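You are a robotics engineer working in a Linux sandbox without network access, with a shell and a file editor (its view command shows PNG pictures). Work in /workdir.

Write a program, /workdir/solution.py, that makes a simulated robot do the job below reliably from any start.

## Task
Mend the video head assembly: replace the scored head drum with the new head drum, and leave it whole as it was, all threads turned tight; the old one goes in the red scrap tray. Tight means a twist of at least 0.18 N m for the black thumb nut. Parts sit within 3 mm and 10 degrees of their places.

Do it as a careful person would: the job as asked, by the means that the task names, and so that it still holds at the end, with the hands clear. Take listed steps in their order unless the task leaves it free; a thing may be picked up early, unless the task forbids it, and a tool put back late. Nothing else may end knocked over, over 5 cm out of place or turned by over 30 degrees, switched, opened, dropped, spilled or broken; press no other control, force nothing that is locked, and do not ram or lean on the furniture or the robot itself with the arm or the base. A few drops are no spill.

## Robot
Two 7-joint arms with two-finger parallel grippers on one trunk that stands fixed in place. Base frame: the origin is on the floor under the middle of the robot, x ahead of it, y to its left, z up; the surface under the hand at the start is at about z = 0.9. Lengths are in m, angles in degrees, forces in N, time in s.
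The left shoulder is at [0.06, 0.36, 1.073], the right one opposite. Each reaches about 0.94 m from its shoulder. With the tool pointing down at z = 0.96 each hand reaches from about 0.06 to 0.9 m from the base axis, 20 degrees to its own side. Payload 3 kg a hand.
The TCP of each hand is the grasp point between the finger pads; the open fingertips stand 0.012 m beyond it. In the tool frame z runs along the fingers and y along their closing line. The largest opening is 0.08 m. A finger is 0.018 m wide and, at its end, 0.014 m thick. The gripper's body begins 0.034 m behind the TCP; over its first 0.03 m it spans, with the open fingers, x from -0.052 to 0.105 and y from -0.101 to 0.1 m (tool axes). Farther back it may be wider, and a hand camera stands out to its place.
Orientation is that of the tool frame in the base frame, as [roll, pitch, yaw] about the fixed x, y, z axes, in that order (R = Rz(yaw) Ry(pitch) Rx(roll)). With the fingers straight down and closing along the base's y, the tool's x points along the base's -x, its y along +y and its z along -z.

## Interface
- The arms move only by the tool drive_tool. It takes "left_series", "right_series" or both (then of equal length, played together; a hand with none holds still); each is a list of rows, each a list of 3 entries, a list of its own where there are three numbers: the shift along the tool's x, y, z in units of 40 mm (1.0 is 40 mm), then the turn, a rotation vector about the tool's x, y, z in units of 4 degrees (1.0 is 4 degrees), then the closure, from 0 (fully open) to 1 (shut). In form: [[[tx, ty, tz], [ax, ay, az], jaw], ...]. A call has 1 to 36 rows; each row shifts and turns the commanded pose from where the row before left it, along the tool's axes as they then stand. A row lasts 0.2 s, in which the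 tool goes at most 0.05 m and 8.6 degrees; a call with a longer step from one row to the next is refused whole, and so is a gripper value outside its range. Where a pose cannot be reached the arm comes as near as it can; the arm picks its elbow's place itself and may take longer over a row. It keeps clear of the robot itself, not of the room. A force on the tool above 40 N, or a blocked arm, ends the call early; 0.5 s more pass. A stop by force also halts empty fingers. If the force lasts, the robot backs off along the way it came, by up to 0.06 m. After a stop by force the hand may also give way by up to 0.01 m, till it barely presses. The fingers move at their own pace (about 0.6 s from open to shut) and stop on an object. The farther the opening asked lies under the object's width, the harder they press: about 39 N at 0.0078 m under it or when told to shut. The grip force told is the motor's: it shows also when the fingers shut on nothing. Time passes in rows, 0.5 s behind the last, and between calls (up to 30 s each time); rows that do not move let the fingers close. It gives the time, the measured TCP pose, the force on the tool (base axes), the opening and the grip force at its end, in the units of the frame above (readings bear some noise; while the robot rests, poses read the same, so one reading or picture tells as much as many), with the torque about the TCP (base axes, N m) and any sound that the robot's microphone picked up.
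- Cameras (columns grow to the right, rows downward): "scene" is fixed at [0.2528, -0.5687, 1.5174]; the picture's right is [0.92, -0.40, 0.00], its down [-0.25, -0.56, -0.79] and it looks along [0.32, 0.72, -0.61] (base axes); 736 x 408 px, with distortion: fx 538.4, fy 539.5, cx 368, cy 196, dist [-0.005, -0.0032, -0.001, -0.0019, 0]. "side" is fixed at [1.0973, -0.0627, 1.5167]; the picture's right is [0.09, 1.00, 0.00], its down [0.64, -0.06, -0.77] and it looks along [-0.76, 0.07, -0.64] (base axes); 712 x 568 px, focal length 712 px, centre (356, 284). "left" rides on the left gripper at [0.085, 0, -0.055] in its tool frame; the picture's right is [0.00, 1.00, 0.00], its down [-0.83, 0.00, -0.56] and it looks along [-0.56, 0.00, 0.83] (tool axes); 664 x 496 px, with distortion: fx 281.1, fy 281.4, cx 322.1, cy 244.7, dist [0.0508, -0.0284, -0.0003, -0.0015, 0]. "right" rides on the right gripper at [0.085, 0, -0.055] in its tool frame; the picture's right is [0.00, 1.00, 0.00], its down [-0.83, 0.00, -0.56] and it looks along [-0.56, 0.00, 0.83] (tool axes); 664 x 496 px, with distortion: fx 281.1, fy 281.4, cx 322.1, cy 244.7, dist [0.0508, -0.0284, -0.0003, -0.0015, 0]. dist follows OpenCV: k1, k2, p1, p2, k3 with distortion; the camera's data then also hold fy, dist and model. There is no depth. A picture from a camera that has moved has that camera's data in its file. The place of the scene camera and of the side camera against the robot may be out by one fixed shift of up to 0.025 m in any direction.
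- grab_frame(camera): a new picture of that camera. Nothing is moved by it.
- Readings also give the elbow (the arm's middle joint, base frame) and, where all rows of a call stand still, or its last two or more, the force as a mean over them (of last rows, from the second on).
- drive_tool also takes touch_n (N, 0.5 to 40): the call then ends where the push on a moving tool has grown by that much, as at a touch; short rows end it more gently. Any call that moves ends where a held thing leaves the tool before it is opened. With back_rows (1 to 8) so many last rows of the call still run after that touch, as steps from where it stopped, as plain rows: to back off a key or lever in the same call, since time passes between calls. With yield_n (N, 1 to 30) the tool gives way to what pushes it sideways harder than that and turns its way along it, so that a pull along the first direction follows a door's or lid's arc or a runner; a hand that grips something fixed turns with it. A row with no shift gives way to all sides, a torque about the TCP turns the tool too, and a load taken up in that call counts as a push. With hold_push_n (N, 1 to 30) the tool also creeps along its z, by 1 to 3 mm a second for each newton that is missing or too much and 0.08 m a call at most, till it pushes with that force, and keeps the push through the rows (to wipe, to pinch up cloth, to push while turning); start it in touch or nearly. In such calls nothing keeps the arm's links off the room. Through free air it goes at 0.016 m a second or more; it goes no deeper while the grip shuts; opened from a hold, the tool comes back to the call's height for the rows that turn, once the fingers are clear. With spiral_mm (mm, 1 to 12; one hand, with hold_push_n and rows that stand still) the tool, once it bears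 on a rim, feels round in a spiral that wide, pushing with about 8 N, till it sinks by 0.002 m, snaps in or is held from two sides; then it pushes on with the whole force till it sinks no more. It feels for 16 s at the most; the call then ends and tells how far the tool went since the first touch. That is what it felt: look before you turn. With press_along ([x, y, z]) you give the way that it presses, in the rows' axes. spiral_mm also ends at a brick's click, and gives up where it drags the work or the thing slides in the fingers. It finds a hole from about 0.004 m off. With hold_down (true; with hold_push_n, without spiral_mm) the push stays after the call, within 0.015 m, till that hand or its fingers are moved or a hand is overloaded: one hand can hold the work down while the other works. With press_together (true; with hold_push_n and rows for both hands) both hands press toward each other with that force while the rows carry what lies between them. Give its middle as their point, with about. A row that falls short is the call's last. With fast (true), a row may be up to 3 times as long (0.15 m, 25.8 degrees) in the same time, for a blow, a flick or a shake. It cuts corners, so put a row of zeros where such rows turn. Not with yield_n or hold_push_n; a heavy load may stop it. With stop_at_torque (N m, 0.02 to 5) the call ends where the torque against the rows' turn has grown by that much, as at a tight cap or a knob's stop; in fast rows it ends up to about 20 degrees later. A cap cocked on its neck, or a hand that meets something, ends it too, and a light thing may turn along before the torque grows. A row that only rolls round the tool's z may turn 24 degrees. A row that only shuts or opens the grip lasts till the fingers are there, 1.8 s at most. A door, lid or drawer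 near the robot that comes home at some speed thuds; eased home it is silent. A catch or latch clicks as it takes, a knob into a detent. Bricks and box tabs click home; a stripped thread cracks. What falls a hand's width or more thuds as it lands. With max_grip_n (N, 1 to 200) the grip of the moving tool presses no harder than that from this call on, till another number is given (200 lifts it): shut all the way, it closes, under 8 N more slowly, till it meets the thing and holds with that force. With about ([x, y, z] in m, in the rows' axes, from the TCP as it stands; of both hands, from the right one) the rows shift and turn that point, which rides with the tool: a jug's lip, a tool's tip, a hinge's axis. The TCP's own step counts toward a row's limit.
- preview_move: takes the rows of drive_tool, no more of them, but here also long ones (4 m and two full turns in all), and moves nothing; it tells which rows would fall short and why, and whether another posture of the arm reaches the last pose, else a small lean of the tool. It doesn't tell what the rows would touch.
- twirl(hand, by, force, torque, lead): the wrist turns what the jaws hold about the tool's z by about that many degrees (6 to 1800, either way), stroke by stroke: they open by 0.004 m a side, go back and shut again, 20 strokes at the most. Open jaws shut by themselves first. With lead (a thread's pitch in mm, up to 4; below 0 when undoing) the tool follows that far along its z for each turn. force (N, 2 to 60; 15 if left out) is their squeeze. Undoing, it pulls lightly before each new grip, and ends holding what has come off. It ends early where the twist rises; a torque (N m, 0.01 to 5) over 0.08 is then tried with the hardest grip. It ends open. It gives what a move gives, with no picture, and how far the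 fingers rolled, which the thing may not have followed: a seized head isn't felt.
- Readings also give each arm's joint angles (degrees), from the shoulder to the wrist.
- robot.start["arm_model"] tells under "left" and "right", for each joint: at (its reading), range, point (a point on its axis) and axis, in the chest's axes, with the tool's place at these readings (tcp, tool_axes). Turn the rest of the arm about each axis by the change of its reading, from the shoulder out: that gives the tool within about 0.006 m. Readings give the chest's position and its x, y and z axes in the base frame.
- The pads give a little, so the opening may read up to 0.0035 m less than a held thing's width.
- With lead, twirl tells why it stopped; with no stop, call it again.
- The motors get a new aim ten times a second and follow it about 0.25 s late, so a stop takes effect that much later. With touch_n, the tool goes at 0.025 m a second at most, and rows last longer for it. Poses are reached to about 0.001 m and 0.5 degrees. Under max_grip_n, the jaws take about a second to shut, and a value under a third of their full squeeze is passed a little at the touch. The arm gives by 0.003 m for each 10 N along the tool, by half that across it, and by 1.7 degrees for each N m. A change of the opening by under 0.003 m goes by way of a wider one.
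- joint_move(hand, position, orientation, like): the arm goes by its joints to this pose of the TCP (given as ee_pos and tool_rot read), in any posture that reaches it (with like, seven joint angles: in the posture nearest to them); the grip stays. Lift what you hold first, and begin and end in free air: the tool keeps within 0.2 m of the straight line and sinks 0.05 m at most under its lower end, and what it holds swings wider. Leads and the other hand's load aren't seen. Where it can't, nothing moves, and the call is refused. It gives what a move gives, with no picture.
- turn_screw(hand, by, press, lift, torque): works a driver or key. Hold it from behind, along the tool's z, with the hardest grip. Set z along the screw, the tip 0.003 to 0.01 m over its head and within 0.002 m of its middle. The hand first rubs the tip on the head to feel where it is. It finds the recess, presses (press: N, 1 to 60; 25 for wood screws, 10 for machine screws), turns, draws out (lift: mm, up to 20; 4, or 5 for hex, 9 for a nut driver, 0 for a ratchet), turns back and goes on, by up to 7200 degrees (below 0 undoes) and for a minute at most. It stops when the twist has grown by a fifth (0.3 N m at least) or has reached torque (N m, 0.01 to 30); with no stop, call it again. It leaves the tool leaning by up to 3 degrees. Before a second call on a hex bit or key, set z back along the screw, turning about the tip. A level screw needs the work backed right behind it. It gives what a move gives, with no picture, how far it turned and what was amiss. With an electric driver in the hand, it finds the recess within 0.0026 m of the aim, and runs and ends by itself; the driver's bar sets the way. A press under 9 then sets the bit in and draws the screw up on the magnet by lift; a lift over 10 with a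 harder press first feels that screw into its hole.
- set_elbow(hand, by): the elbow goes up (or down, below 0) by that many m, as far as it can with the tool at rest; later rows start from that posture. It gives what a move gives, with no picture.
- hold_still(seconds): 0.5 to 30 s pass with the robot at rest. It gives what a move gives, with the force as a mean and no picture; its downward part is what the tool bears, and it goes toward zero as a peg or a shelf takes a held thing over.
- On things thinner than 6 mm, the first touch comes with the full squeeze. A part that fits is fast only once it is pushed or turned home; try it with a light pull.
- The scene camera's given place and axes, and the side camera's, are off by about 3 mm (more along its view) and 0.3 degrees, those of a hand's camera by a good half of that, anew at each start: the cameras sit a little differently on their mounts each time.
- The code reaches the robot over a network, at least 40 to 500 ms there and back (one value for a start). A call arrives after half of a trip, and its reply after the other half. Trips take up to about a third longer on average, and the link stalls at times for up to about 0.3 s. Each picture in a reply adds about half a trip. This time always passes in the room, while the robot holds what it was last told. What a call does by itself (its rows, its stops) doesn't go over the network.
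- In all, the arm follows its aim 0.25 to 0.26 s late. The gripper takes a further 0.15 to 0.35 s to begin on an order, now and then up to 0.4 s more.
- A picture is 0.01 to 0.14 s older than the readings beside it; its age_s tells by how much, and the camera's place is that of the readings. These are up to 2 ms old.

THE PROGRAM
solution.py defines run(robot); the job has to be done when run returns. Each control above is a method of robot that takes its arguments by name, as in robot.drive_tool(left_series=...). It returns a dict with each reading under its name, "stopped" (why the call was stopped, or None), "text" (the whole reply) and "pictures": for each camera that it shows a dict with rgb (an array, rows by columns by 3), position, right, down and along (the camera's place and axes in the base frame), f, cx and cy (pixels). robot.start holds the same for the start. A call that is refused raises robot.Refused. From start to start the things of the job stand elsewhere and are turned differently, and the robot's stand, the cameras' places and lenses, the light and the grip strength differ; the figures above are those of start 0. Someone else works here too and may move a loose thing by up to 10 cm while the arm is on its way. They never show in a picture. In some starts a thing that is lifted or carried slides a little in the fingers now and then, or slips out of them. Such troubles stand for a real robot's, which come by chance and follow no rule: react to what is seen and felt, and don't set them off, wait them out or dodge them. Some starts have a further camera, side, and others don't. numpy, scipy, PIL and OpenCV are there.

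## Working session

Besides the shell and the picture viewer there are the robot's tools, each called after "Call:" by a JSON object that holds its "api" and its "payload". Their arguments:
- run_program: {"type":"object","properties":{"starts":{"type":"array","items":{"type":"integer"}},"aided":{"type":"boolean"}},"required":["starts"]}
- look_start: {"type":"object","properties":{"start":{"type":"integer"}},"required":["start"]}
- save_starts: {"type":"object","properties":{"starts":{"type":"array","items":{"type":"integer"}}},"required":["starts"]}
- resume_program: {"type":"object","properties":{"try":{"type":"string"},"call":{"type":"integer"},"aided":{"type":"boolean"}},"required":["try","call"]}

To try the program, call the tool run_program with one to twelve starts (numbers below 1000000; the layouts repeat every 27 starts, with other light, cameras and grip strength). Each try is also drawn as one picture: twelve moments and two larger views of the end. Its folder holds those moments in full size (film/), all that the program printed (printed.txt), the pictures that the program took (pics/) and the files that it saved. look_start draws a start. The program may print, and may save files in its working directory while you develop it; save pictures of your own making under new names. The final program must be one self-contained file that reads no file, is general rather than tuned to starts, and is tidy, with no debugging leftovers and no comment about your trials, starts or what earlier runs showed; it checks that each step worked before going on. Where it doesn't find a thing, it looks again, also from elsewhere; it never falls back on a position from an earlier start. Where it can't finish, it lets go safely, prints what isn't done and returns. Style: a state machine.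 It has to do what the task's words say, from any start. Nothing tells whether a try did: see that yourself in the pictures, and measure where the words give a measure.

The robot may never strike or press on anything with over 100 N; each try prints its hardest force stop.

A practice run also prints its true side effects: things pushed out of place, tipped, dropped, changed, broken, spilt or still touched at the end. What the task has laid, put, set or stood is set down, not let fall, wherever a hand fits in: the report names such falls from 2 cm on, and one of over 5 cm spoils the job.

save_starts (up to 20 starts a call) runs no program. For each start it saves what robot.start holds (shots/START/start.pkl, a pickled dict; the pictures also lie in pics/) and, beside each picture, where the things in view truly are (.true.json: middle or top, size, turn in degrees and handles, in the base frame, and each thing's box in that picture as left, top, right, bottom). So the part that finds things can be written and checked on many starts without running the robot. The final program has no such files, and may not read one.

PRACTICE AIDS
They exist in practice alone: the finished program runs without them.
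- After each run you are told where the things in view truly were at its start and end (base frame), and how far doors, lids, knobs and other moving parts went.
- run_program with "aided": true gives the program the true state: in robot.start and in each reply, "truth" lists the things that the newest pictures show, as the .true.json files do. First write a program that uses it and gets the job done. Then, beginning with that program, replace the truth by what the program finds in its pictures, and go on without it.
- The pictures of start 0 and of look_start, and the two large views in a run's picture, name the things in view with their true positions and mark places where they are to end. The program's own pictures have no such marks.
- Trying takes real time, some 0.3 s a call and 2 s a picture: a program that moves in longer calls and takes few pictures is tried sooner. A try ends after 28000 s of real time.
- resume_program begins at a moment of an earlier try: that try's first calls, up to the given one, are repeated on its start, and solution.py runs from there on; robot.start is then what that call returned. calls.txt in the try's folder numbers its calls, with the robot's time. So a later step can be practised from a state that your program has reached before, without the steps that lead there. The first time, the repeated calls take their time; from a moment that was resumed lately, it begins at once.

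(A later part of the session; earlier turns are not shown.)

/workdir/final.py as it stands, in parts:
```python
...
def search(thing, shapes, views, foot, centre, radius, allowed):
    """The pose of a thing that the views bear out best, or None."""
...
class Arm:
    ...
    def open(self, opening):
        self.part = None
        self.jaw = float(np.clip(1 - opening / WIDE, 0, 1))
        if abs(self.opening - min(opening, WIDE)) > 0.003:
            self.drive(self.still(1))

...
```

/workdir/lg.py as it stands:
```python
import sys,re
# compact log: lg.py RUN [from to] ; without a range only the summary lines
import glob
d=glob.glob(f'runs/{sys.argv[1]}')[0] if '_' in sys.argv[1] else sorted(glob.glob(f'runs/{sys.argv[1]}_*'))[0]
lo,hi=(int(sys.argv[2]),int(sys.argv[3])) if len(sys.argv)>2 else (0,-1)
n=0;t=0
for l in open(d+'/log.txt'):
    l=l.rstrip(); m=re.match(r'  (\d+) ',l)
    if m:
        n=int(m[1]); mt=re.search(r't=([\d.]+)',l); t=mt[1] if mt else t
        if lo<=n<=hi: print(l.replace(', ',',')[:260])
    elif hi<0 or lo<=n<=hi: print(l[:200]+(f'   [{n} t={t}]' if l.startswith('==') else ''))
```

Call:
{"api": "run_program", "payload": {"starts": [27,39,42,47,49,50,52,53,54,55,56,57], "aided": true}}

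```text
start 27: the program ran to its end; ended at 316 s after 128 calls; force stops 0; side effects: none; picture: runs/033_start27/film.png
truly, at the start (base frame, m): video head stand middle [0.6, -0.017, 0.946], turned -115.0 degrees; new head drum middle [0.555, 0.146, 0.908], turned -53.0 degrees; brass flywheel disc middle [0.599, -0.02, 0.972], turned -115.0 degrees; black thumb nut middle [0.599, -0.02, 0.985], turned -115.0 degrees; orange brush arm middle [0.611, 0.006, 0.991], turned -115.0 degrees; scored head drum middle [0.599, -0.02, 0.958], turned -115.0 degrees; red scrap tray top [0.657, -0.21, 0.904], turned -96.0 degrees; red scrap tray middle [0.657, -0.21, 0.912], turned -96.0 degrees; lens cloth middle [0.623, -0.372, 0.9]; cleaning sponge middle [0.83, -0.3, 0.914], turned -90.0 degrees; polarising filter middle [0.82, -0.18, 0.903], turned 0.0 degrees; lens cap middle [0.85, -0.07, 0.984], turned 0.0 degrees; rechargeable cell middle [0.813, 0.19, 0.93], turned -90.0 degrees
truly, at the end (base frame, m): video head stand middle [0.595, -0.019, 0.946], turned -115.0 degrees; new head drum middle [0.555, 0.146, 0.908], turned -53.0 degrees; brass flywheel disc middle [0.594, -0.022, 0.972], turned -115.0 degrees; black thumb nut middle [0.594, -0.022, 0.985], turned -115.0 degrees; orange brush arm middle [0.614, -0.02, 0.928], turned -128.0 degrees; scored head drum middle [0.594, -0.022, 0.958], turned -115.0 degrees; red scrap tray top [0.657, -0.21, 0.904], turned -96.0 degrees; lens cloth middle [0.623, -0.372, 0.9]; red scrap tray middle [0.657, -0.21, 0.912], turned -96.0 degrees; tape drawer middle [0.679, -0.4, 0.775], slid to 0.0 (shut 0.0, open 0.36); camera battery middle [0.82, 0.45, 0.936], turned -90.0 degrees; camera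 battery middle [0.82, 0.38, 0.936], turned -90.0 degrees
truly, parts that move: cell tester test key slides from 0 (shut) to 2 (open) mm: -0 at the start, -0 to -0 on the way, -0 at the end; label printer power switch turns from -7 (shut) to 7 (open) degrees: -7 at the start, -7 to -7 on the way, -7 at the end; media drawer slides from 0 (shut) to 360 (open) mm: 0 at the start, 0 to 0 on the way, 0 at the end; label printer print key slides from 0 (shut) to 2 (open) mm: -0 at the start, -0 to -0 on the way, -0 at the end; tape drawer slides from 0 (shut) to 360 (open) mm: 0 at the start, 0 to 0 on the way, 0 at the end
Trying again: INJECTED drop of the brush arm
Trying again: the brush arm does not come to rest there
Trying again: the brush arm does not come to rest there
Trying again: the brush arm does not come to rest there
Trying again: the brush arm does not come to rest there
Trying again: the brush arm does not come to rest there
Trying again: the brush arm does not come to rest there
Trying again: the brush arm does not come to rest there
Trying again: the brush arm does not come to rest there
Trying again: the brush arm does not come to rest there
Trying again: the brush arm does not come to rest there
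Trying again: the brush arm does not come to rest there
Trying again: the brush arm does not come to rest there
Trying again: the brush arm does not come to rest there
While withdrawing: the brush arm does not come to rest there
While withdrawing: the brush arm does not come to rest there
Not done: brush arm to the bench, thumb nut to the bench, flywheel to the bench, scored drum to the tray, new drum to the stand, flywheel to the stand, thumb nut to the stand, brush arm to the stand

start 39: the program ran to its end; ended at 997 s after 336 calls; force stops 0; side effects: none; picture: runs/033_start39/film.png
truly, at the start (base frame, m): video head stand middle [0.674, 0.109, 0.946], turned -85.0 degrees; new head drum middle [0.687, -0.026, 0.908], turned -23.0 degrees; brass flywheel disc middle [0.674, 0.106, 0.972], turned -85.0 degrees; black thumb nut middle [0.674, 0.106, 0.985], turned -85.0 degrees; orange brush arm middle [0.671, 0.135, 0.991], turned -85.0 degrees; scored head drum middle [0.674, 0.106, 0.958], turned -85.0 degrees; red scrap tray top [0.791, -0.147, 0.904], turned -100.0 degrees; rechargeable cell middle [0.913, 0.29, 0.93], turned -90.0 degrees; rechargeable cell middle [0.913, 0.24, 0.93], turned -90.0 degrees; lens cloth middle [0.723, -0.322, 0.9]; rechargeable cell middle [0.913, 0.34, 0.93], turned -90.0 degrees; red scrap tray middle [0.791, -0.147, 0.912], turned -100.0 degrees; rechargeable cell middle [0.947, 0.29, 0.93], turned -90.0 degrees; cell block middle [0.93, 0.29, 0.912], turned -90.0 degrees; cell tester test key middle [0.917, 0.14, 0.921], slid to -0.0 (shut 0.0, open 0.002); rechargeable cell middle [0.947, 0.34, 0.93], turned -90.0 degrees
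truly, at the end (base frame, m): video head stand middle [0.673, 0.11, 0.946], turned -84.0 degrees; new head drum middle [0.673, 0.106, 0.958], turned -85.0 degrees; brass flywheel disc middle [0.673, 0.106, 0.972], turned -105.0 degrees; black thumb nut middle [0.674, 0.107, 0.985], turned 121.0 degrees; orange brush arm middle [0.671, 0.135, 0.991], turned -85.0 degrees; scored head drum middle [0.791, -0.148, 0.912], turned -65.0 degrees; red scrap tray top [0.791, -0.147, 0.904], turned -100.0 degrees; lens cloth middle [0.723, -0.322, 0.9]
truly, parts that move: cell tester test key slides from 0 (shut) to 2 (open) mm: -0 at the start, -0 to -0 on the way, -0 at the end; media drawer slides from 0 (shut) to 360 (open) mm: 0 at the start, 0 to 0 on the way, 0 at the end; parcel scale tare button slides from 0 (shut) to 2 (open) mm: -0 at the start, -0 to -0 on the way, -0 at the end
Trying again: INJECTED drop of the brush arm
Trying again: the brush arm lay askew and needs another look
Trying again: the brush arm lay askew and needs another look
Trying again: INJECTED drop of the thumb nut
Trying again: the thumb nut lay askew and needs another look
Trying again: the thumb nut lay askew and needs another look
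Trying again: INJECTED drop of the flywheel
Trying again: the flywheel lay askew and needs another look
The thumb nut bears 0.35 N m.
Done: the new drum is in, the nut is tight and the scored drum lies in the tray.

start 42: the program ran to its end; ended at 762 s after 211 calls; force stops 0; side effects: vd weight on the floor; picture: runs/033_start42/film.png
truly, at the start (base frame, m): video head stand middle [0.754, 0.045, 0.946], turned -78.0 degrees; new head drum middle [0.782, 0.201, 0.908], turned 120.0 degrees; brass flywheel disc middle [0.754, 0.042, 0.972], turned -78.0 degrees; black thumb nut middle [0.754, 0.042, 0.985], turned -78.0 degrees; orange brush arm middle [0.749, 0.07, 0.991], turned -78.0 degrees; scored head drum middle [0.754, 0.042, 0.958], turned -78.0 degrees; red scrap tray top [0.742, -0.122, 0.904], turned -58.0 degrees; red scrap tray middle [0.742, -0.122, 0.912], turned -58.0 degrees; lens cloth middle [0.723, -0.322, 0.9]; rechargeable cell middle [0.913, 0.34, 0.93], turned -90.0 degrees; rechargeable cell middle [0.913, 0.29, 0.93], turned -90.0 degrees; rechargeable cell middle [0.913, 0.24, 0.93], turned -90.0 degrees; camera battery middle [0.92, 0.43, 0.936], turned -90.0 degrees; cleaning sponge middle [0.93, -0.25, 0.914], turned -90.0 degrees; polarising filter middle [0.92, -0.13, 0.903], turned 0.0 degrees
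truly, at the end (base frame, m): video head stand middle [0.76, 0.045, 0.946], turned -84.0 degrees; new head drum middle [0.782, 0.201, 0.908], turned 120.0 degrees; brass flywheel disc middle [0.282, 0.003, 0.021], turned 13.0 degrees; black thumb nut middle [0.717, 0.289, 0.907], turned 97.0 degrees; orange brush arm middle [0.674, 0.167, 0.91], turned -78.0 degrees; scored head drum middle [0.76, 0.042, 0.958], turned -84.0 degrees; red scrap tray top [0.742, -0.122, 0.904], turned -58.0 degrees; lens cloth middle [0.723, -0.322, 0.9]
truly, parts that move: cell tester test key slides from 0 (shut) to 2 (open) mm: -0 at the start, -0 to -0 on the way, -0 at the end; media drawer slides from 0 (shut) to 360 (open) mm: 0 at the start, 0 to 0 on the way, 0 at the end
Trying again: INJECTED drop of the brush arm
Trying again: the brush arm lay askew and needs another look
Trying again: the brush arm lay askew and needs another look
Trying again: INJECTED drop of the flywheel
Trying again: the flywheel does not come off
Stopping: the flywheel is not to be found
Not done: flywheel to the bench, scored drum to the tray, new drum to the stand, flywheel to the stand, thumb nut to the stand, brush arm to the stand

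start 47: the program ran to its end; ended at 1016 s after 339 calls; force stops 0; side effects: none; picture: runs/033_start47/film.png
truly, at the start (base frame, m): video head stand middle [0.671, 0.015, 0.946], turned -89.0 degrees; new head drum middle [0.715, 0.178, 0.908], turned -91.0 degrees; brass flywheel disc middle [0.671, 0.012, 0.972], turned -89.0 degrees; black thumb nut middle [0.671, 0.012, 0.985], turned -89.0 degrees; orange brush arm middle [0.67, 0.041, 0.991], turned -89.0 degrees; scored head drum middle [0.671, 0.012, 0.958], turned -89.0 degrees; red scrap tray top [0.753, -0.135, 0.904], turned -69.0 degrees; lens cloth middle [0.723, -0.322, 0.9]; red scrap tray middle [0.753, -0.135, 0.912], turned -69.0 degrees
truly, at the end (base frame, m): video head stand middle [0.67, 0.015, 0.946], turned -89.0 degrees; new head drum middle [0.67, 0.012, 0.958], turned -89.0 degrees; brass flywheel disc middle [0.67, 0.012, 0.972], turned -116.0 degrees; black thumb nut middle [0.67, 0.012, 0.985], turned -65.0 degrees; orange brush arm middle [0.669, 0.041, 0.991], turned -91.0 degrees; scored head drum middle [0.754, -0.136, 0.912], turned 16.0 degrees; red scrap tray top [0.754, -0.137, 0.904], turned -69.0 degrees; lens cloth middle [0.723, -0.322, 0.9]
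truly, parts that move: cell tester test key slides from 0 (shut) to 2 (open) mm: -0 at the start, -0 to -0 on the way, -0 at the end; media drawer slides from 0 (shut) to 360 (open) mm: 0 at the start, 0 to 0 on the way, 0 at the end; soldering station temperature knob turns from -120 (shut) to 120 (open) degrees: -120 at the start, -120 to -120 on the way, -120 at the end; soldering station power switch turns from -7 (shut) to 7 (open) degrees: -7 at the start, -7 to -7 on the way, -7 at the end; parcel scale tare button slides from 0 (shut) to 2 (open) mm: -0 at the start, -0 to -0 on the way, -0 at the end
Trying again: INJECTED drop of the thumb nut
Trying again: INJECTED drop of the flywheel
Trying again: the flywheel lay askew and needs another look
Trying again: INJECTED drop of the scored drum
Trying again: the scored drum lay askew and needs another look
Trying again: INJECTED drop of the new drum
Trying again: the new drum lay askew and needs another look
The thumb nut bears 0.28 N m.
Done: the new drum is in, the nut is tight and the scored drum lies in the tray.

start 49: the program ran to its end; ended at 1661 s after 577 calls; force stops 0; side effects: none; picture: runs/033_start49/film.png
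truly, at the start (base frame, m): video head stand middle [0.678, 0.017, 0.946], turned -78.0 degrees; new head drum middle [0.562, 0.22, 0.908], turned 165.0 degrees; brass flywheel disc middle [0.679, 0.014, 0.972], turned -78.0 degrees; black thumb nut middle [0.679, 0.014, 0.985], turned -78.0 degrees; orange brush arm middle [0.673, 0.042, 0.991], turned -78.0 degrees; scored head drum middle [0.679, 0.014, 0.958], turned -78.0 degrees; red scrap tray top [0.627, -0.135, 0.904], turned -78.0 degrees; red scrap tray middle [0.627, -0.135, 0.912], turned -78.0 degrees; lens cloth middle [0.623, -0.322, 0.9]; lens cap middle [0.85, -0.02, 0.984], turned 0.0 degrees; cleaning sponge middle [0.83, -0.25, 0.914], turned -90.0 degrees; polarising filter middle [0.82, -0.13, 0.903], turned 0.0 degrees; camera lens middle [0.85, -0.02, 0.937], turned 0.0 degrees; rechargeable cell middle [0.813, 0.24, 0.93], turned -90.0 degrees
truly, at the end (base frame, m): video head stand middle [0.678, 0.017, 0.946], turned -79.0 degrees; new head drum middle [0.678, 0.014, 0.958], turned -78.0 degrees; brass flywheel disc middle [0.678, 0.014, 0.972], turned -79.0 degrees; black thumb nut middle [0.678, 0.014, 0.985], turned -44.0 degrees; orange brush arm middle [0.633, 0.086, 0.91], turned -159.0 degrees; scored head drum middle [0.628, -0.136, 0.912], turned -174.0 degrees; red scrap tray top [0.627, -0.135, 0.904], turned -78.0 degrees; lens cloth middle [0.623, -0.322, 0.9]; camera battery middle [0.82, 0.5, 0.936], turned -90.0 degrees; tape drawer middle [0.679, -0.35, 0.775], slid to 0.0 (shut 0.0, open 0.36); camera battery middle [0.82, 0.43, 0.936], turned -90.0 degrees; red scrap tray middle [0.627, -0.135, 0.912], turned -78.0 degrees; rechargeable cell middle [0.813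, 0.34, 0.93], turned -90.0 degrees
truly, parts that move: cell tester test key slides from 0 (shut) to 2 (open) mm: -0 at the start, -0 to -0 on the way, -0 at the end; parcel scale tare button slides from 0 (shut) to 2 (open) mm: -0 at the start, -0 to -0 on the way, -0 at the end; media drawer slides from 0 (shut) to 360 (open) mm: 0 at the start, 0 to 0 on the way, 0 at the end; cell charger refresh key slides from 0 (shut) to 2 (open) mm: -0 at the start, -0 to -0 on the way, -0 at the end; battery charger power switch turns from -7 (shut) to 7 (open) degrees: -7 at the start, -7 to -7 on the way, -7 at the end; tape drawer slides from 0 (shut) to 360 (open) mm: 0 at the start, 0 to 0 on the way, 0 at the end
Trying again: INJECTED drop of the brush arm
Trying again: INJECTED drop of the thumb nut
Trying again: the thumb nut lay askew and needs another look
Trying again: the thumb nut lay askew and needs another look
Trying again: INJECTED drop of the new drum
Trying again: the new drum lay askew and needs another look
Trying again: the thumb nut slipped out of the fingers
Trying again: the thumb nut lay askew and needs another look
Trying again: the thumb nut lay askew and needs another look
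Trying again: the thumb nut slipped out of the fingers
The thumb nut bears 0.33 N m.
Trying again: the fingers did not close on the brush arm
Trying again: the left hand met something on its way down
Trying again: the brush arm was hemmed in
Trying again: the left hand met something on its way down
Trying again: the brush arm was hemmed in
Trying again: the left hand met something on its way down
Trying again: the brush arm was hemmed in
Trying again: the left hand met something on its way down
Trying again: the brush arm was hemmed in
Trying again: the left hand met something on its way down
Trying again: the brush arm was hemmed in
Trying again: the left hand met something on its way down
Trying again: the brush arm was hemmed in
Trying again: the left hand met something on its way down
Not done: brush arm to the stand

start 50: the program ran to its end; ended at 894 s after 283 calls; force stops 0; side effects: none; picture: runs/033_start50/film.png
truly, at the start (base frame, m): video head stand middle [0.746, -0.124, 0.946], turned -88.0 degrees; new head drum middle [0.731, 0.022, 0.908], turned -150.0 degrees; brass flywheel disc middle [0.746, -0.127, 0.972], turned -88.0 degrees; black thumb nut middle [0.746, -0.127, 0.985], turned -88.0 degrees; orange brush arm middle [0.745, -0.098, 0.991], turned -88.0 degrees; scored head drum middle [0.746, -0.127, 0.958], turned -88.0 degrees; red scrap tray top [0.782, -0.274, 0.904], turned -81.0 degrees; red scrap tray middle [0.782, -0.274, 0.912], turned -81.0 degrees
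truly, at the end (base frame, m): video head stand middle [0.746, -0.124, 0.946], turned -88.0 degrees; new head drum middle [0.747, -0.127, 0.958], turned -89.0 degrees; brass flywheel disc middle [0.747, -0.127, 0.972], turned -95.0 degrees; black thumb nut middle [0.746, -0.127, 0.985], turned -125.0 degrees; orange brush arm middle [0.746, -0.098, 0.991], turned -88.0 degrees; scored head drum middle [0.783, -0.274, 0.912], turned -97.0 degrees; red scrap tray top [0.782, -0.274, 0.904], turned -81.0 degrees; lens cloth middle [0.773, -0.472, 0.9]
truly, parts that move: cell tester test key slides from 0 (shut) to 2 (open) mm: -0 at the start, -0 to -0 on the way, -0 at the end; media drawer slides from 0 (shut) to 360 (open) mm: 0 at the start, 0 to 0 on the way, 0 at the end; tape drawer slides from 0 (shut) to 360 (open) mm: 0 at the start, 0 to 0 on the way, 0 at the end; parcel scale tare button slides from 0 (shut) to 2 (open) mm: -0 at the start, -0 to -0 on the way, -0 at the end
Trying again: INJECTED drop of the brush arm
Trying again: the brush arm lay askew and needs another look
Trying again: INJECTED drop of the thumb nut
Trying again: the thumb nut lay askew and needs another look
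Trying again: the thumb nut lay askew and needs another look
The thumb nut bears 0.26 N m.
Done: the new drum is in, the nut is tight and the scored drum lies in the tray.

start 52: the program ran to its end; ended at 931 s after 274 calls; force stops 0; side effects: none; picture: runs/033_start52/film.png
truly, at the start (base frame, m): video head stand middle [0.665, -0.072, 0.946], turned -57.0 degrees; new head drum middle [0.579, 0.072, 0.908], turned -40.0 degrees; brass flywheel disc middle [0.667, -0.075, 0.972], turned -57.0 degrees; black thumb nut middle [0.667, -0.075, 0.985], turned -57.0 degrees; orange brush arm middle [0.651, -0.051, 0.991], turned -57.0 degrees; scored head drum middle [0.667, -0.075, 0.958], turned -57.0 degrees; red scrap tray top [0.632, -0.241, 0.904], turned -64.0 degrees; red scrap tray middle [0.632, -0.241, 0.912], turned -64.0 degrees; lens cloth middle [0.623, -0.422, 0.9]; rechargeable cell middle [0.813, 0.19, 0.93], turned -90.0 degrees; rechargeable cell middle [0.813, 0.14, 0.93], turned -90.0 degrees; rechargeable cell middle [0.813, 0.24, 0.93], turned -90.0 degrees; rechargeable cell middle [0.847, 0.19, 0.93], turned -90.0 degrees; cell block middle [0.83, 0.19, 0.912], turned -90.0 degrees; rechargeable cell middle [0.847, 0.24, 0.93], turned -90.0 degrees; camera battery middle [0.82, 0.33, 0.936], turned -90.0 degrees
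truly, at the end (base frame, m): video head stand middle [0.66, -0.081, 0.946], turned -52.0 degrees; new head drum middle [0.662, -0.083, 0.958], turned -51.0 degrees; brass flywheel disc middle [0.662, -0.083, 0.972], turned -64.0 degrees; black thumb nut middle [0.662, -0.083, 0.985], turned -1.0 degrees; orange brush arm middle [0.644, -0.061, 0.991], turned -52.0 degrees; scored head drum middle [0.631, -0.238, 0.912], turned -49.0 degrees; red scrap tray top [0.632, -0.241, 0.904], turned -64.0 degrees; lens cloth middle [0.623, -0.422, 0.9]; red scrap tray middle [0.632, -0.241, 0.912], turned -64.0 degrees; tape drawer middle [0.679, -0.45, 0.775], slid to 0.0 (shut 0.0, open 0.36); camera battery middle [0.82, 0.4, 0.936], turned -90.0 degrees
truly, parts that move: cell tester test key slides from 0 (shut) to 2 (open) mm: -0 at the start, -0 to -0 on the way, -0 at the end; media drawer slides from 0 (shut) to 360 (open) mm: 0 at the start, 0 to 0 on the way, 0 at the end; tape drawer slides from 0 (shut) to 360 (open) mm: 0 at the start, 0 to 0 on the way, 0 at the end
Trying again: INJECTED drop of the brush arm
Trying again: the fingers did not close on the brush arm
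Trying again: the brush arm lay askew and needs another look
Trying again: INJECTED drop of the thumb nut
The thumb nut bears 0.29 N m.
Done: the new drum is in, the nut is tight and the scored drum lies in the tray.

start 53: the program ran to its end; ended at 292 s after 84 calls; force stops 0; side effects: none; picture: runs/033_start53/film.png
truly, at the start (base frame, m): video head stand middle [0.568, -0.086, 0.946], turned -83.0 degrees; new head drum middle [0.766, -0.101, 0.908], turned -82.0 degrees; brass flywheel disc middle [0.569, -0.089, 0.972], turned -83.0 degrees; black thumb nut middle [0.569, -0.089, 0.985], turned -83.0 degrees; orange brush arm middle [0.565, -0.061, 0.991], turned -83.0 degrees; scored head drum middle [0.569, -0.089, 0.958], turned -83.0 degrees; red scrap tray top [0.713, -0.262, 0.904], turned -92.0 degrees; lens cloth middle [0.623, -0.422, 0.9]; red scrap tray middle [0.713, -0.262, 0.912], turned -92.0 degrees; cleaning sponge middle [0.83, -0.35, 0.914], turned -90.0 degrees; polarising filter middle [0.82, -0.23, 0.903], turned 0.0 degrees; lens cap middle [0.85, -0.12, 0.984], turned 0.0 degrees; tape drawer middle [0.679, -0.45, 0.775], slid to 0.0 (shut 0.0, open 0.36)
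truly, at the end (base frame, m): video head stand middle [0.568, -0.086, 0.946], turned -83.0 degrees; new head drum middle [0.766, -0.101, 0.908], turned -82.0 degrees; brass flywheel disc middle [0.569, -0.089, 0.972], turned -83.0 degrees; black thumb nut middle [0.569, -0.089, 0.985], turned -83.0 degrees; orange brush arm middle [0.108, -0.182, 0.056], turned -56.0 degrees; scored head drum middle [0.569, -0.089, 0.958], turned -83.0 degrees; red scrap tray top [0.713, -0.262, 0.904], turned -92.0 degrees; lens cloth middle [0.623, -0.422, 0.9]; tape drawer middle [0.679, -0.45, 0.775], slid to 0.0 (shut 0.0, open 0.36); red scrap tray middle [0.713, -0.262, 0.912], turned -92.0 degrees; camera battery middle [0.82, 0.4, 0.936], turned -90.0 degrees
truly, parts that move: tape drawer slides from 0 (shut) to 360 (open) mm: 0 at the start, 0 to 0 on the way, 0 at the end; cell tester test key slides from 0 (shut) to 2 (open) mm: -0 at the start, -0 to -0 on the way, -0 at the end
Trying again: INJECTED drop of the brush arm
Stopping: the brush arm is not to be found
Not done: brush arm to the bench, thumb nut to the bench, flywheel to the bench, scored drum to the tray, new drum to the stand, flywheel to the stand, thumb nut to the stand, brush arm to the stand

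start 54: the program ran to its end; ended at 390 s after 64 calls; force stops 0; side effects: none; picture: runs/033_start54/film.png
truly, at the start (base frame, m): video head stand middle [0.6, -0.017, 0.946], turned -115.0 degrees; new head drum middle [0.555, 0.146, 0.908], turned -53.0 degrees; brass flywheel disc middle [0.599, -0.02, 0.972], turned -115.0 degrees; black thumb nut middle [0.599, -0.02, 0.985], turned -115.0 degrees; orange brush arm middle [0.611, 0.006, 0.991], turned -115.0 degrees; scored head drum middle [0.599, -0.02, 0.958], turned -115.0 degrees; red scrap tray top [0.657, -0.21, 0.904], turned -96.0 degrees; red scrap tray middle [0.657, -0.21, 0.912], turned -96.0 degrees; lens cloth middle [0.623, -0.372, 0.9]; rechargeable cell middle [0.813, 0.24, 0.93], turned -90.0 degrees; rechargeable cell middle [0.813, 0.19, 0.93], turned -90.0 degrees; rechargeable cell middle [0.813, 0.29, 0.93], turned -90.0 degrees; rechargeable cell middle [0.847, 0.24, 0.93], turned -90.0 degrees; cell block middle [0.83, 0.24, 0.912], turned -90.0 degrees; camera battery middle [0.82, 0.38, 0.936], turned -90.0 degrees; rechargeable cell middle [0.847, 0.29, 0.93], turned -90.0 degrees
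truly, at the end (base frame, m): video head stand middle [0.6, -0.017, 0.946], turned -115.0 degrees; new head drum middle [0.555, 0.146, 0.908], turned -53.0 degrees; brass flywheel disc middle [0.599, -0.02, 0.972], turned -115.0 degrees; black thumb nut middle [0.616, 0.01, 0.931], turned -32.0 degrees; orange brush arm middle [0.524, -0.179, 0.91], turned -130.0 degrees; scored head drum middle [0.599, -0.02, 0.958], turned -115.0 degrees; red scrap tray top [0.657, -0.21, 0.904], turned -96.0 degrees; lens cloth middle [0.623, -0.372, 0.9]; red scrap tray middle [0.657, -0.21, 0.912], turned -96.0 degrees; tape drawer middle [0.679, -0.4, 0.775], slid to 0.0 (shut 0.0, open 0.36); camera battery middle [0.82, 0.45, 0.936], turned -90.0 degrees; camera battery middle [0.82, 0.38, 0.936], turned -90.0 degrees
truly, parts that move: cell tester test key slides from 0 (shut) to 2 (open) mm: -0 at the start, -0 to -0 on the way, -0 at the end; tape drawer slides from 0 (shut) to 360 (open) mm: 0 at the start, 0 to 0 on the way, 0 at the end; media drawer slides from 0 (shut) to 360 (open) mm: 0 at the start, 0 to 0 on the way, 0 at the end
Trying again: INJECTED drop of the thumb nut
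Stopping: the thumb nut is out of reach
Not done: thumb nut to the bench, flywheel to the bench, scored drum to the tray, new drum to the stand, flywheel to the stand, thumb nut to the stand, brush arm to the stand

start 55: the program ran to its end; ended at 1401 s after 416 calls; force stops 0; side effects: vd arm on the floor; picture: runs/033_start55/film.png
truly, at the start (base frame, m): video head stand middle [0.766, 0.114, 0.946], turned -103.0 degrees; new head drum middle [0.807, 0.243, 0.908], turned -16.0 degrees; brass flywheel disc middle [0.765, 0.111, 0.972], turned -103.0 degrees; black thumb nut middle [0.765, 0.111, 0.985], turned -103.0 degrees; orange brush arm middle [0.772, 0.139, 0.991], turned -103.0 degrees; scored head drum middle [0.765, 0.111, 0.958], turned -103.0 degrees; red scrap tray top [0.703, -0.059, 0.904], turned -86.0 degrees; red scrap tray middle [0.703, -0.059, 0.912], turned -86.0 degrees; lens cloth middle [0.723, -0.272, 0.9]; polarising filter middle [0.92, -0.08, 0.903], turned 0.0 degrees; lens cap middle [0.95, 0.03, 0.984], turned 0.0 degrees; cleaning sponge middle [0.93, -0.2, 0.914], turned -90.0 degrees; camera lens middle [0.95, 0.03, 0.937], turned 0.0 degrees; rechargeable cell middle [0.913, 0.34, 0.93], turned -90.0 degrees; rechargeable cell middle [0.913, 0.39, 0.93], turned -90.0 degrees; rechargeable cell middle [0.913, 0.29, 0.93], turned -90.0 degrees
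truly, at the end (base frame, m): video head stand middle [0.766, 0.114, 0.946], turned -103.0 degrees; new head drum middle [0.807, 0.243, 0.908], turned -16.0 degrees; brass flywheel disc middle [0.765, 0.111, 0.972], turned -103.0 degrees; black thumb nut middle [0.765, 0.111, 0.985], turned -103.0 degrees; orange brush arm middle [0.427, 0.257, 0.01], turned -178.0 degrees; scored head drum middle [0.765, 0.111, 0.958], turned -103.0 degrees; red scrap tray top [0.703, -0.059, 0.904], turned -86.0 degrees; lens cloth middle [0.723, -0.272, 0.9]
truly, parts that move: cell tester test key slides from 0 (shut) to 2 (open) mm: -0 at the start, -0 to -0 on the way, -0 at the end; tape drawer slides from 0 (shut) to 360 (open) mm: 0 at the start, 0 to 0 on the way, 0 at the end
Trying again: INJECTED drop of the brush arm
Trying again: the left hand met something on its way down
Trying again: the brush arm was hemmed in
Trying again: the left hand met something on its way down
Trying again: the brush arm was hemmed in
Trying again: the brush arm was hemmed in
Trying again: the brush arm was hemmed in
Trying again: the brush arm was hemmed in
Trying again: the brush arm was hemmed in
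Trying again: the brush arm was hemmed in
Trying again: the brush arm was hemmed in
Trying again: the brush arm was hemmed in
Trying again: the brush arm was hemmed in
Trying again: the brush arm was hemmed in
Not done: brush arm to the bench, thumb nut to the bench, flywheel to the bench, scored drum to the tray, new drum to the stand, flywheel to the stand, thumb nut to the stand, brush arm to the stand

start 56: the program ran to its end; ended at 1356 s after 401 calls; force stops 0; side effects: none; picture: runs/033_start56/film.png
truly, at the start (base frame, m): video head stand middle [0.688, -0.065, 0.946], turned -111.0 degrees; new head drum middle [0.838, 0.062, 0.908], turned -62.0 degrees; brass flywheel disc middle [0.687, -0.068, 0.972], turned -111.0 degrees; black thumb nut middle [0.687, -0.068, 0.985], turned -111.0 degrees; orange brush arm middle [0.698, -0.041, 0.991], turned -111.0 degrees; scored head drum middle [0.687, -0.068, 0.958], turned -111.0 degrees; red scrap tray top [0.72, -0.241, 0.904], turned -83.0 degrees; red scrap tray middle [0.72, -0.241, 0.912], turned -83.0 degrees; lens cloth middle [0.723, -0.422, 0.9]; rechargeable cell middle [0.913, 0.14, 0.93], turned -90.0 degrees; rechargeable cell middle [0.913, 0.19, 0.93], turned -90.0 degrees; rechargeable cell middle [0.913, 0.24, 0.93], turned -90.0 degrees; cell tester test key middle [0.917, 0.04, 0.921], slid to -0.0 (shut 0.0, open 0.002); cell block middle [0.93, 0.19, 0.912], turned -90.0 degrees; rechargeable cell middle [0.947, 0.19, 0.93], turned -90.0 degrees; media drawer middle [0.779, 0.18, 0.775], slid to 0.0 (shut 0.0, open 0.36)
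truly, at the end (base frame, m): video head stand middle [0.688, -0.065, 0.946], turned -111.0 degrees; new head drum middle [0.783, -0.146, 0.928], turned -159.0 degrees; brass flywheel disc middle [0.684, 0.064, 0.906], turned 174.0 degrees; black thumb nut middle [0.617, 0.146, 0.907], turned -26.0 degrees; orange brush arm middle [0.644, 0.074, 0.91], turned -111.0 degrees; scored head drum middle [0.72, -0.243, 0.912], turned -68.0 degrees; red scrap tray top [0.72, -0.241, 0.904], turned -83.0 degrees; lens cloth middle [0.723, -0.422, 0.9]; red scrap tray middle [0.72, -0.241, 0.912], turned -83.0 degrees
truly, parts that move: cell tester test key slides from 0 (shut) to 2 (open) mm: -0 at the start, -0 to -0 on the way, -0 at the end; media drawer slides from 0 (shut) to 360 (open) mm: 0 at the start, 0 to 0 on the way, 0 at the end; tape drawer slides from 0 (shut) to 360 (open) mm: 0 at the start, 0 to 0 on the way, 0 at the end; parcel scale tare button slides from 0 (shut) to 2 (open) mm: -0 at the start, -0 to -0 on the way, -0 at the end
Trying again: INJECTED drop of the thumb nut
Trying again: the thumb nut slipped out of the fingers
Trying again: the thumb nut lay askew and needs another look
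Trying again: the thumb nut lay askew and needs another look
Trying again: INJECTED drop of the new drum
Trying again: the new drum lay askew and needs another look
Trying again: the fingers did not close on the new drum
Trying again: the fingers did not close on the new drum
Trying again: the fingers did not close on the new drum
Trying again: the fingers did not close on the new drum
Trying again: the fingers did not close on the new drum
Stopping: the new drum is out of reach
Not done: new drum to the stand, flywheel to the stand, thumb nut to the stand, brush arm to the stand

start 57: the program ran to its end; ended at 1017 s after 354 calls; force stops 0; side effects: none; picture: runs/033_start57/film.png
truly, at the start (base frame, m): video head stand middle [0.637, -0.094, 0.946], turned -111.0 degrees; new head drum middle [0.79, -0.008, 0.908], turned 127.0 degrees; brass flywheel disc middle [0.636, -0.097, 0.972], turned -111.0 degrees; black thumb nut middle [0.636, -0.097, 0.985], turned -111.0 degrees; orange brush arm middle [0.646, -0.07, 0.991], turned -111.0 degrees; scored head drum middle [0.636, -0.097, 0.958], turned -111.0 degrees; red scrap tray top [0.783, -0.135, 0.904], turned -172.0 degrees; lens cloth middle [0.673, -0.472, 0.9]
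truly, at the end (base frame, m): video head stand middle [0.637, -0.094, 0.946], turned -111.0 degrees; new head drum middle [0.635, -0.097, 0.958], turned -111.0 degrees; brass flywheel disc middle [0.636, -0.097, 0.972], turned 27.0 degrees; black thumb nut middle [0.636, -0.097, 0.985], turned 11.0 degrees; orange brush arm middle [0.646, -0.07, 0.991], turned -111.0 degrees; scored head drum middle [0.798, -0.134, 0.912], turned 153.0 degrees; red scrap tray top [0.798, -0.134, 0.904], turned -177.0 degrees; lens cloth middle [0.673, -0.472, 0.9]; tape drawer middle [0.729, -0.5, 0.775], slid to 0.0 (shut 0.0, open 0.36)
truly, parts that move: cell tester test key slides from 0 (shut) to 2 (open) mm: -0 at the start, -0 to -0 on the way, -0 at the end; media drawer slides from 0 (shut) to 360 (open) mm: 0 at the start, 0 to 0 on the way, 0 at the end; parcel scale tare button slides from 0 (shut) to 2 (open) mm: -0 at the start, -0 to -0 on the way, -0 at the end; label printer print key slides from 0 (shut) to 2 (open) mm: -0 at the start, -0 to -0 on the way, -0 at the end; tape drawer slides from 0 (shut) to 360 (open) mm: 0 at the start, 0 to 0 on the way, 0 at the end; label printer power switch turns from -7 (shut) to 7 (open) degrees: -7 at the start, -7 to -7 on the way, -7 at the end
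Trying again: INJECTED drop of the brush arm
Trying again: the brush arm lay askew and needs another look
Trying again: INJECTED drop of the flywheel
Trying again: the flywheel lay askew and needs another look
Trying again: INJECTED drop of the scored drum
Trying again: the scored drum lay askew and needs another look
Trying again: the scrap tray has moved
Trying again: the new drum has turned
Trying again: INJECTED drop of the new drum
Trying again: the new drum lay askew and needs another look
Trying again: the new drum has moved
The thumb nut bears 0.27 N m.
Done: the new drum is in, the nut is tight and the scored drum lies in the tray.
```

```bash
cd /workdir; cat rec.py; for s in 27 55; do echo "#### $s"; python3 rec.py 033_start$s | cut -c1-200 | head -42; done
```

```text
import sys,re,glob
# recovery lines: rec.py RUN_start [from to]
d=glob.glob(f'runs/{sys.argv[1]}')[0]; lo,hi=(int(sys.argv[2]),int(sys.argv[3])) if len(sys.argv)>2 else (0,9999); n=0; show=False
for l in open(d+'/log.txt'):
    l=l.rstrip(); m=re.match(r'  (\d+) ',l)
    if m: n=int(m[1]); continue
    if l.startswith('  !!'): show=True
    if l.startswith('== ') and 'confirm' in l: show=False
    if show and lo<=n<=hi and re.match(r'  (TRACE|GRASP|SPOT|NUDGE|!!)',l) and '!! locate' not in l:
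        l=re.sub(r'\s+',' ',l).replace('lay askew and needs another look','askew').replace('Setback the ','').replace('brush arm','brush').replace('thumb nut','nut').replace('True ','')
        if 'askew' in l and '!!' in l: continue
        print(n,l[:150])
#### 27
21  !! park: Setback INJECTED drop of the brush
41  TRACE brush bench askew=err=[ 0.1 -0.3 4.1] yaw=-5.0 lean=161.9/90 at=[-33.5 25.1 31.6]
41  GRASP right [650.7 -2. 938. ] yaw=173 tilt=25 cost=12.84
50  SPOT right [715.9 -79.7 955. ] yaw=113 tilt=-43 cost=0.96
55  !! park: brush does not come to rest there
55  SPOT right [ 540.2 -159.7 955. ] yaw=53 tilt=-43 cost=1.29
60  !! park: brush does not come to rest there
60  SPOT right [651.8 112.3 955. ] yaw=128 tilt=-43 cost=1.77
64  !! park: brush does not come to rest there
64  SPOT right [ 668.1 -207.7 955. ] yaw=68 tilt=-43 cost=2.10
68  !! park: brush does not come to rest there
68  SPOT right [539.8 80.3 955. ] yaw=128 tilt=-43 cost=2.66
73  !! park: brush does not come to rest there
73  SPOT right [ 652. -127.6 955. ] yaw=83 tilt=-43 cost=2.64
78  !! park: brush does not come to rest there
78  SPOT right [539.7 224.2 955. ] yaw=143 tilt=-43 cost=2.52
83  !! park: brush does not come to rest there
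83  SPOT right [ 748. -527.6 955. ] yaw=83 tilt=-43 cost=2.67
90  !! park: brush does not come to rest there
90  SPOT right [ 571.7 -223.8 955. ] yaw=144 tilt=-43 cost=2.67
95  !! park: brush does not come to rest there
95  SPOT right [ 763.9 -239.6 955. ] yaw=98 tilt=-43 cost=3.41
99  !! park: brush does not come to rest there
99  SPOT right [603.7 160.1 955. ] yaw=159 tilt=-43 cost=3.13
104  !! park: brush does not come to rest there
104  SPOT right [ 795.9 -383.7 955. ] yaw=113 tilt=-43 cost=3.72
109  !! park: brush does not come to rest there
109  SPOT right [731.7 16.1 955. ] yaw=159 tilt=-43 cost=3.54
114  !! park: brush does not come to rest there
114  SPOT right [ 763.7 -127.8 955. ] yaw=143 tilt=-43 cost=4.20
118  !! park: brush does not come to rest there
118  SPOT right [ 684. -511.6 955. ] yaw=84 tilt=-43 cost=4.47
122  !! park: brush does not come to rest there
#### 55
23  !! park: Setback INJECTED drop of the brush
37  TRACE False brush lost askew=False err=[305.1 -62.6 978.3] yaw=75.0 lean=0.5/180 at=[-98.2 -50.6 88.7]
49  TRACE False brush lost askew=False err=[305.1 -62.6 978.3] yaw=75.0 lean=0.5/180 at=[-98.2 -50.6 88.7]
55  TRACE False brush lost askew=False err=[305.1 -62.6 978.3] yaw=75.0 lean=0.5/180 at=[-98.2 -50.6 88.7]
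67  TRACE brush bench askew=err=[ 312.6 -138.8 932.3] yaw=-34.1 lean=61.8/180 at=[ 2. -14.9 62.6]
67  GRASP left [737.4 113.7 972.6] yaw=-9 tilt=10 cost=29.61
73  !! pick_up: left hand met something on its way down
87  TRACE False brush lost askew=err=[ 312.6 -138.8 932.3] yaw=-34.1 lean=61.8/180 at=[ 2. -14.9 62.6]
100  TRACE brush bench askew=err=[ 316.2 -131.6 947.3] yaw=-54.8 lean=76.2/180 at=[ 0.2 -12.8 75.1]
100  GRASP left [737. 112.2 980.3] yaw=3 tilt=30 cost=11.01
100  NUDGE left [752.1 112.9 993.1] yaw=-180 tilt=0 cost=102.12
100  NUDGE shift [-38.6 10.4 0. ]
105  !! nudge: brush was hemmed in
118  TRACE False brush lost askew=err=[ 316.2 -131.6 947.3] yaw=-54.8 lean=76.2/180 at=[ 0.2 -12.8 75.1]
130  TRACE False brush lost askew=err=[ 316.2 -131.6 947.3] yaw=-54.8 lean=76.2/180 at=[ 0.2 -12.8 75.1]
142  TRACE False brush lost askew=err=[ 316.2 -131.6 947.3] yaw=-54.8 lean=76.2/180 at=[ 0.2 -12.8 75.1]
154  TRACE brush bench askew=err=[ 322.3 -145.1 971.8] yaw=74.0 lean=82.0/180 at=[ -7.9 -15.5 60.4]
154  GRASP left [739. 129.3 966.8] yaw=-33 tilt=25 cost=26.59
160  !! pick_up: left hand met something on its way down
174  TRACE False brush lost askew=err=[ 322.3 -145.1 971.8] yaw=74.0 lean=82.0/180 at=[ -7.9 -15.5 60.4]
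186  TRACE False brush lost askew=err=[ 322.3 -145.1 971.8] yaw=74.0 lean=82.0/180 at=[ -7.9 -15.5 60.4]
198  TRACE False brush lost askew=err=[ 322.3 -145.1 971.8] yaw=74.0 lean=82.0/180 at=[ -7.9 -15.5 60.4]
211  TRACE brush bench askew=err=[ 319.6 -141.1 965.3] yaw=33.3 lean=76.7/180 at=[-15.1 -7.3 60.1]
211  GRASP left [759.8 138. 971.1] yaw=-84 tilt=5 cost=29.43
211  NUDGE left [757. 131.2 976.5] yaw=-50 tilt=30 cost=230.40
211  NUDGE shift [-20. 34.6 0. ]
216  !! nudge: brush was hemmed in
230  TRACE False brush lost askew=err=[ 319.6 -141.1 965.3] yaw=33.3 lean=76.7/180 at=[-15.1 -7.3 60.1]
242  TRACE brush bench askew=err=[477.1 42.3 902.1] yaw=-93.3 lean=101.0/180 at=[-192.4 97.7 12.4]
242  GRASP left [887.7 274.5 916.2] yaw=-175 tilt=-35 cost=66.62
242  NUDGE left [897.2 274.8 928.8] yaw=-170 tilt=-30 cost=353.34
242  NUDGE shift [-38.6 -10.4 0. ]
248  !! nudge: brush was hemmed in
262  TRACE brush bench askew=err=[500.6 15.7 906.9] yaw=174.4 lean=71.4/180 at=[-190.6 99.5 13.3]
262  GRASP left [888.9 273. 917.1] yaw=-178 tilt=-35 cost=82.98
262  NUDGE left [898.5 272.6 929.6] yaw=-170 tilt=-30 cost=393.14
262  NUDGE shift [-28.3 -28.3 0. ]
268  !! nudge: brush was hemmed in
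276  TRACE False brush lost askew=err=[500.6 15.7 906.9] yaw=174.4 lean=71.4/180 at=[-190.6 99.5 13.3]
288  TRACE brush bench askew=err=[500.8 15.6 905.8] yaw=174.5 lean=69.4/180 at=[-190.6 99.7 12.7]
288  GRASP left [889.1 272.9 916.5] yaw=-178 tilt=-35 cost=83.85
288  NUDGE left [898.6 272.5 929.1] yaw=-170 tilt=-30 cost=406.22
```

```bash
cd /workdir; cat > slips.py <<'EOF'
import sys,re,glob
for f in sorted(sum([glob.glob(f'runs/{r}_start*/log.txt') for r in sys.argv[1:]],[])):
    L=open(f).read().split('\n'); state=''
    for i,l in enumerate(L):
        if l.startswith('== '): state=l[3:]
        if l.startswith('  !!') and 'slipped out' in l and not L[i-1].startswith('  !!'):
            calls=[x for x in L[:i] if re.match(r'  \d+ t=',x)][-3:]
            c=[x for x in calls if 'hold_' not in x[:30]][-1]
            tr=next((x for x in L[i:] if x.startswith('  TRACE')),'')
            m=re.search(r'(\d+) t=(\S+).*p=(\[.*?\])',c); t=re.search(r'TRACE (\w+).*(askew=\w+).*lean=\S+/(\d+) at=(.*)',tr)
            print(f[5:-8],state,m[1],m[3],t and (t[1],t[2],t[3],t[4]))
EOF
python3 slips.py 017 018 019 020 022 025 033; for s in 53 55; do python3 lg.py 033_start$s 18 24 | cut -c1-220; done
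```

```text
020_start1 pick_up flywheel 131 [0.6695, 0.3994, 0.9615] None
020_start1 install flywheel 147 [0.717, 0.2536, 0.9706] None
020_start10 install new drum 117 [0.661, -0.0026, 1.0274] None
020_start10 pick_up new drum 131 [0.5877, 0.0491, 0.9614] None
020_start26 park thumb nut 46 [0.5701, 0.0843, 0.9652] None
020_start26 install flywheel 133 [0.5692, 0.0298, 1.0243] None
020_start6 take_off flywheel 59 [0.7819, -0.0676, 1.0138] None
020_start7 install thumb nut 162 [0.5756, 0.0819, 1.0256] None
020_start9 pick_up new drum 107 [0.7928, 0.1784, 0.9595] None
022_start38 park thumb nut 45 [0.7329, 0.1653, 0.9739] ('False', 'askew=False', '180', '[-138.1   -9.8   66.5]')
022_start38 park thumb nut 298 [0.6534, 0.1793, 0.9612] ('True', 'askew=True', '180', '[-184.7  -52.8    5.1]')
022_start38 install thumb nut 368 [0.6194, 0.1482, 0.9602] ('True', 'askew=True', '90', '[-77.8 -65.8  11.8]')
022_start39 pick_up brush arm 272 [0.6999, 0.3174, 0.9649] ('True', 'askew=True', '90', '[-212.5   42.6    9.2]')
022_start41 take_off scored drum 161 [0.7332, -0.1001, 1.0165] ('True', 'askew=False', '0', '[ 0.  0. 58.]')
022_start46 take_off scored drum 252 [0.6545, -0.0684, 1.0049] ('True', 'askew=False', '0', '[ 0.  0. 58.]')
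022_start46 pick_up thumb nut 333 [0.6693, 0.0637, 0.9608] ('True', 'askew=False', '0', '[-119.1   55.5    8.6]')
022_start46 pick_up thumb nut 351 [0.6705, 0.0634, 0.961] ('True', 'askew=True', '180', '[-90.5 101.    5.1]')
025_start38 park brush arm 295 [0.6207, 0.1138, 0.9624] ('True', 'askew=True', '180', '[ -42.9 -153.5    9.5]')
025_start42 pick_up flywheel 149 [0.7582, 0.0824, 0.9499] ('True', 'askew=True', '90', '[-42.8  18.6  39.2]')
033_start49 install thumb nut 248 [0.6704, 0.198, 0.9615] ('True', 'askew=True', '180', '[-199.8   70.6    5.1]')
033_start49 pick_up thumb nut 316 [0.5901, 0.2076, 0.9605] ('True', 'askew=False', '0', '[-209.7  -52.5    8.6]')
033_start56 pick_up thumb nut 59 [0.7362, 0.0264, 0.954] ('True', 'askew=True', '180', '[-106.6    6.6    5.1]')
  18 t=44.1 drive left_=7 touch=5 p=[0.5632,-0.0361,0.9965] r=[179.7,-0.2,96.9] F=[0.2,0.5,0.7] w=0.0377
  19 t=45.1 drive left_=1 p=[0.5617,-0.0372,0.9965] r=[180.0,0.2,96.9] F=[-0.2,0.9,-0.6] w=0.0377
  20 t=47.1 drive left_=1 max_g=30 p=[0.562,-0.0371,0.9965] r=[179.9,0.2,97.0] F=[0.2,-0.1,-0.9] w=0.0194
  21 t=49.1 drive left_=6 touch=15 p=[0.562,-0.0367,1.0172] r=[-179.7,0.1,97.0] F=[1.1,0.1,-0.1] w=0.0194 heard: pop
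== park brush arm   [21 t=49.1]
  SPOT left [668.   47.9 915.5] yaw=-83 tilt=-0 cost=0.51
  22 t=51.4 drive left_=5 p=[0.6064,0.0174,0.9935] r=[179.9,0.3,97.0] F=[0.0,0.6,0.3] w=0.04
  !! park: Setback INJECTED drop of the brush arm
== find brush arm   [22 t=51.4]
  23 t=52.8 drive left_=1 p=[0.6064,0.0174,0.9935] r=[179.9,0.3,97.0] F=[0.0,0.4,-1.0] w=0.0798 heard: thud,thud
  24 t=55.0 drive left_=7 p=[0.6081,0.0165,1.0599] r=[-179.7,-0.1,58.0] F=[-0.1,-0.3,0.3] w=0.0798
  18 t=37.4 drive left_=7 touch=5 p=[0.7759,0.1595,0.9967] r=[-179.9,-0.3,77.1] F=[-0.5,0.4,0.0] w=0.0384
  19 t=38.3 drive left_=1 p=[0.7762,0.1613,0.9969] r=[179.7,0.0,77.1] F=[0.1,-1.0,-0.2] w=0.0384
  20 t=40.0 drive left_=1 max_g=30 p=[0.7764,0.1613,0.9968] r=[179.8,0.0,77.1] F=[-0.3,-0.9,-0.7] w=0.0199
  21 t=41.9 drive left_=6 touch=15 p=[0.777,0.1604,1.0164] r=[179.9,0.0,77.1] F=[0.1,0.9,0.2] w=0.0198 heard: pop
== park brush arm   [21 t=41.9]
  SPOT left [684.1 256.4 915.8] yaw=-103 tilt=-0 cost=0.50
  22 t=43.4 drive left_=1 p=[0.7765,0.1615,1.0188] r=[179.9,0.0,77.1] F=[0.2,0.2,-0.4] w=0.0198
  23 t=45.1 drive left_=5 p=[0.7375,0.2177,0.994] r=[-179.8,0.3,77.1] F=[-0.8,-0.4,0.1] w=0.04 heard: thud,thud
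  !! park: Setback INJECTED drop of the brush arm
== find brush arm   [23 t=45.1]
  24 t=46.5 drive left_=1 p=[0.7374,0.2177,0.9932] r=[-179.7,0.3,77.1] F=[0.5,0.2,-0.2] w=0.0798
```

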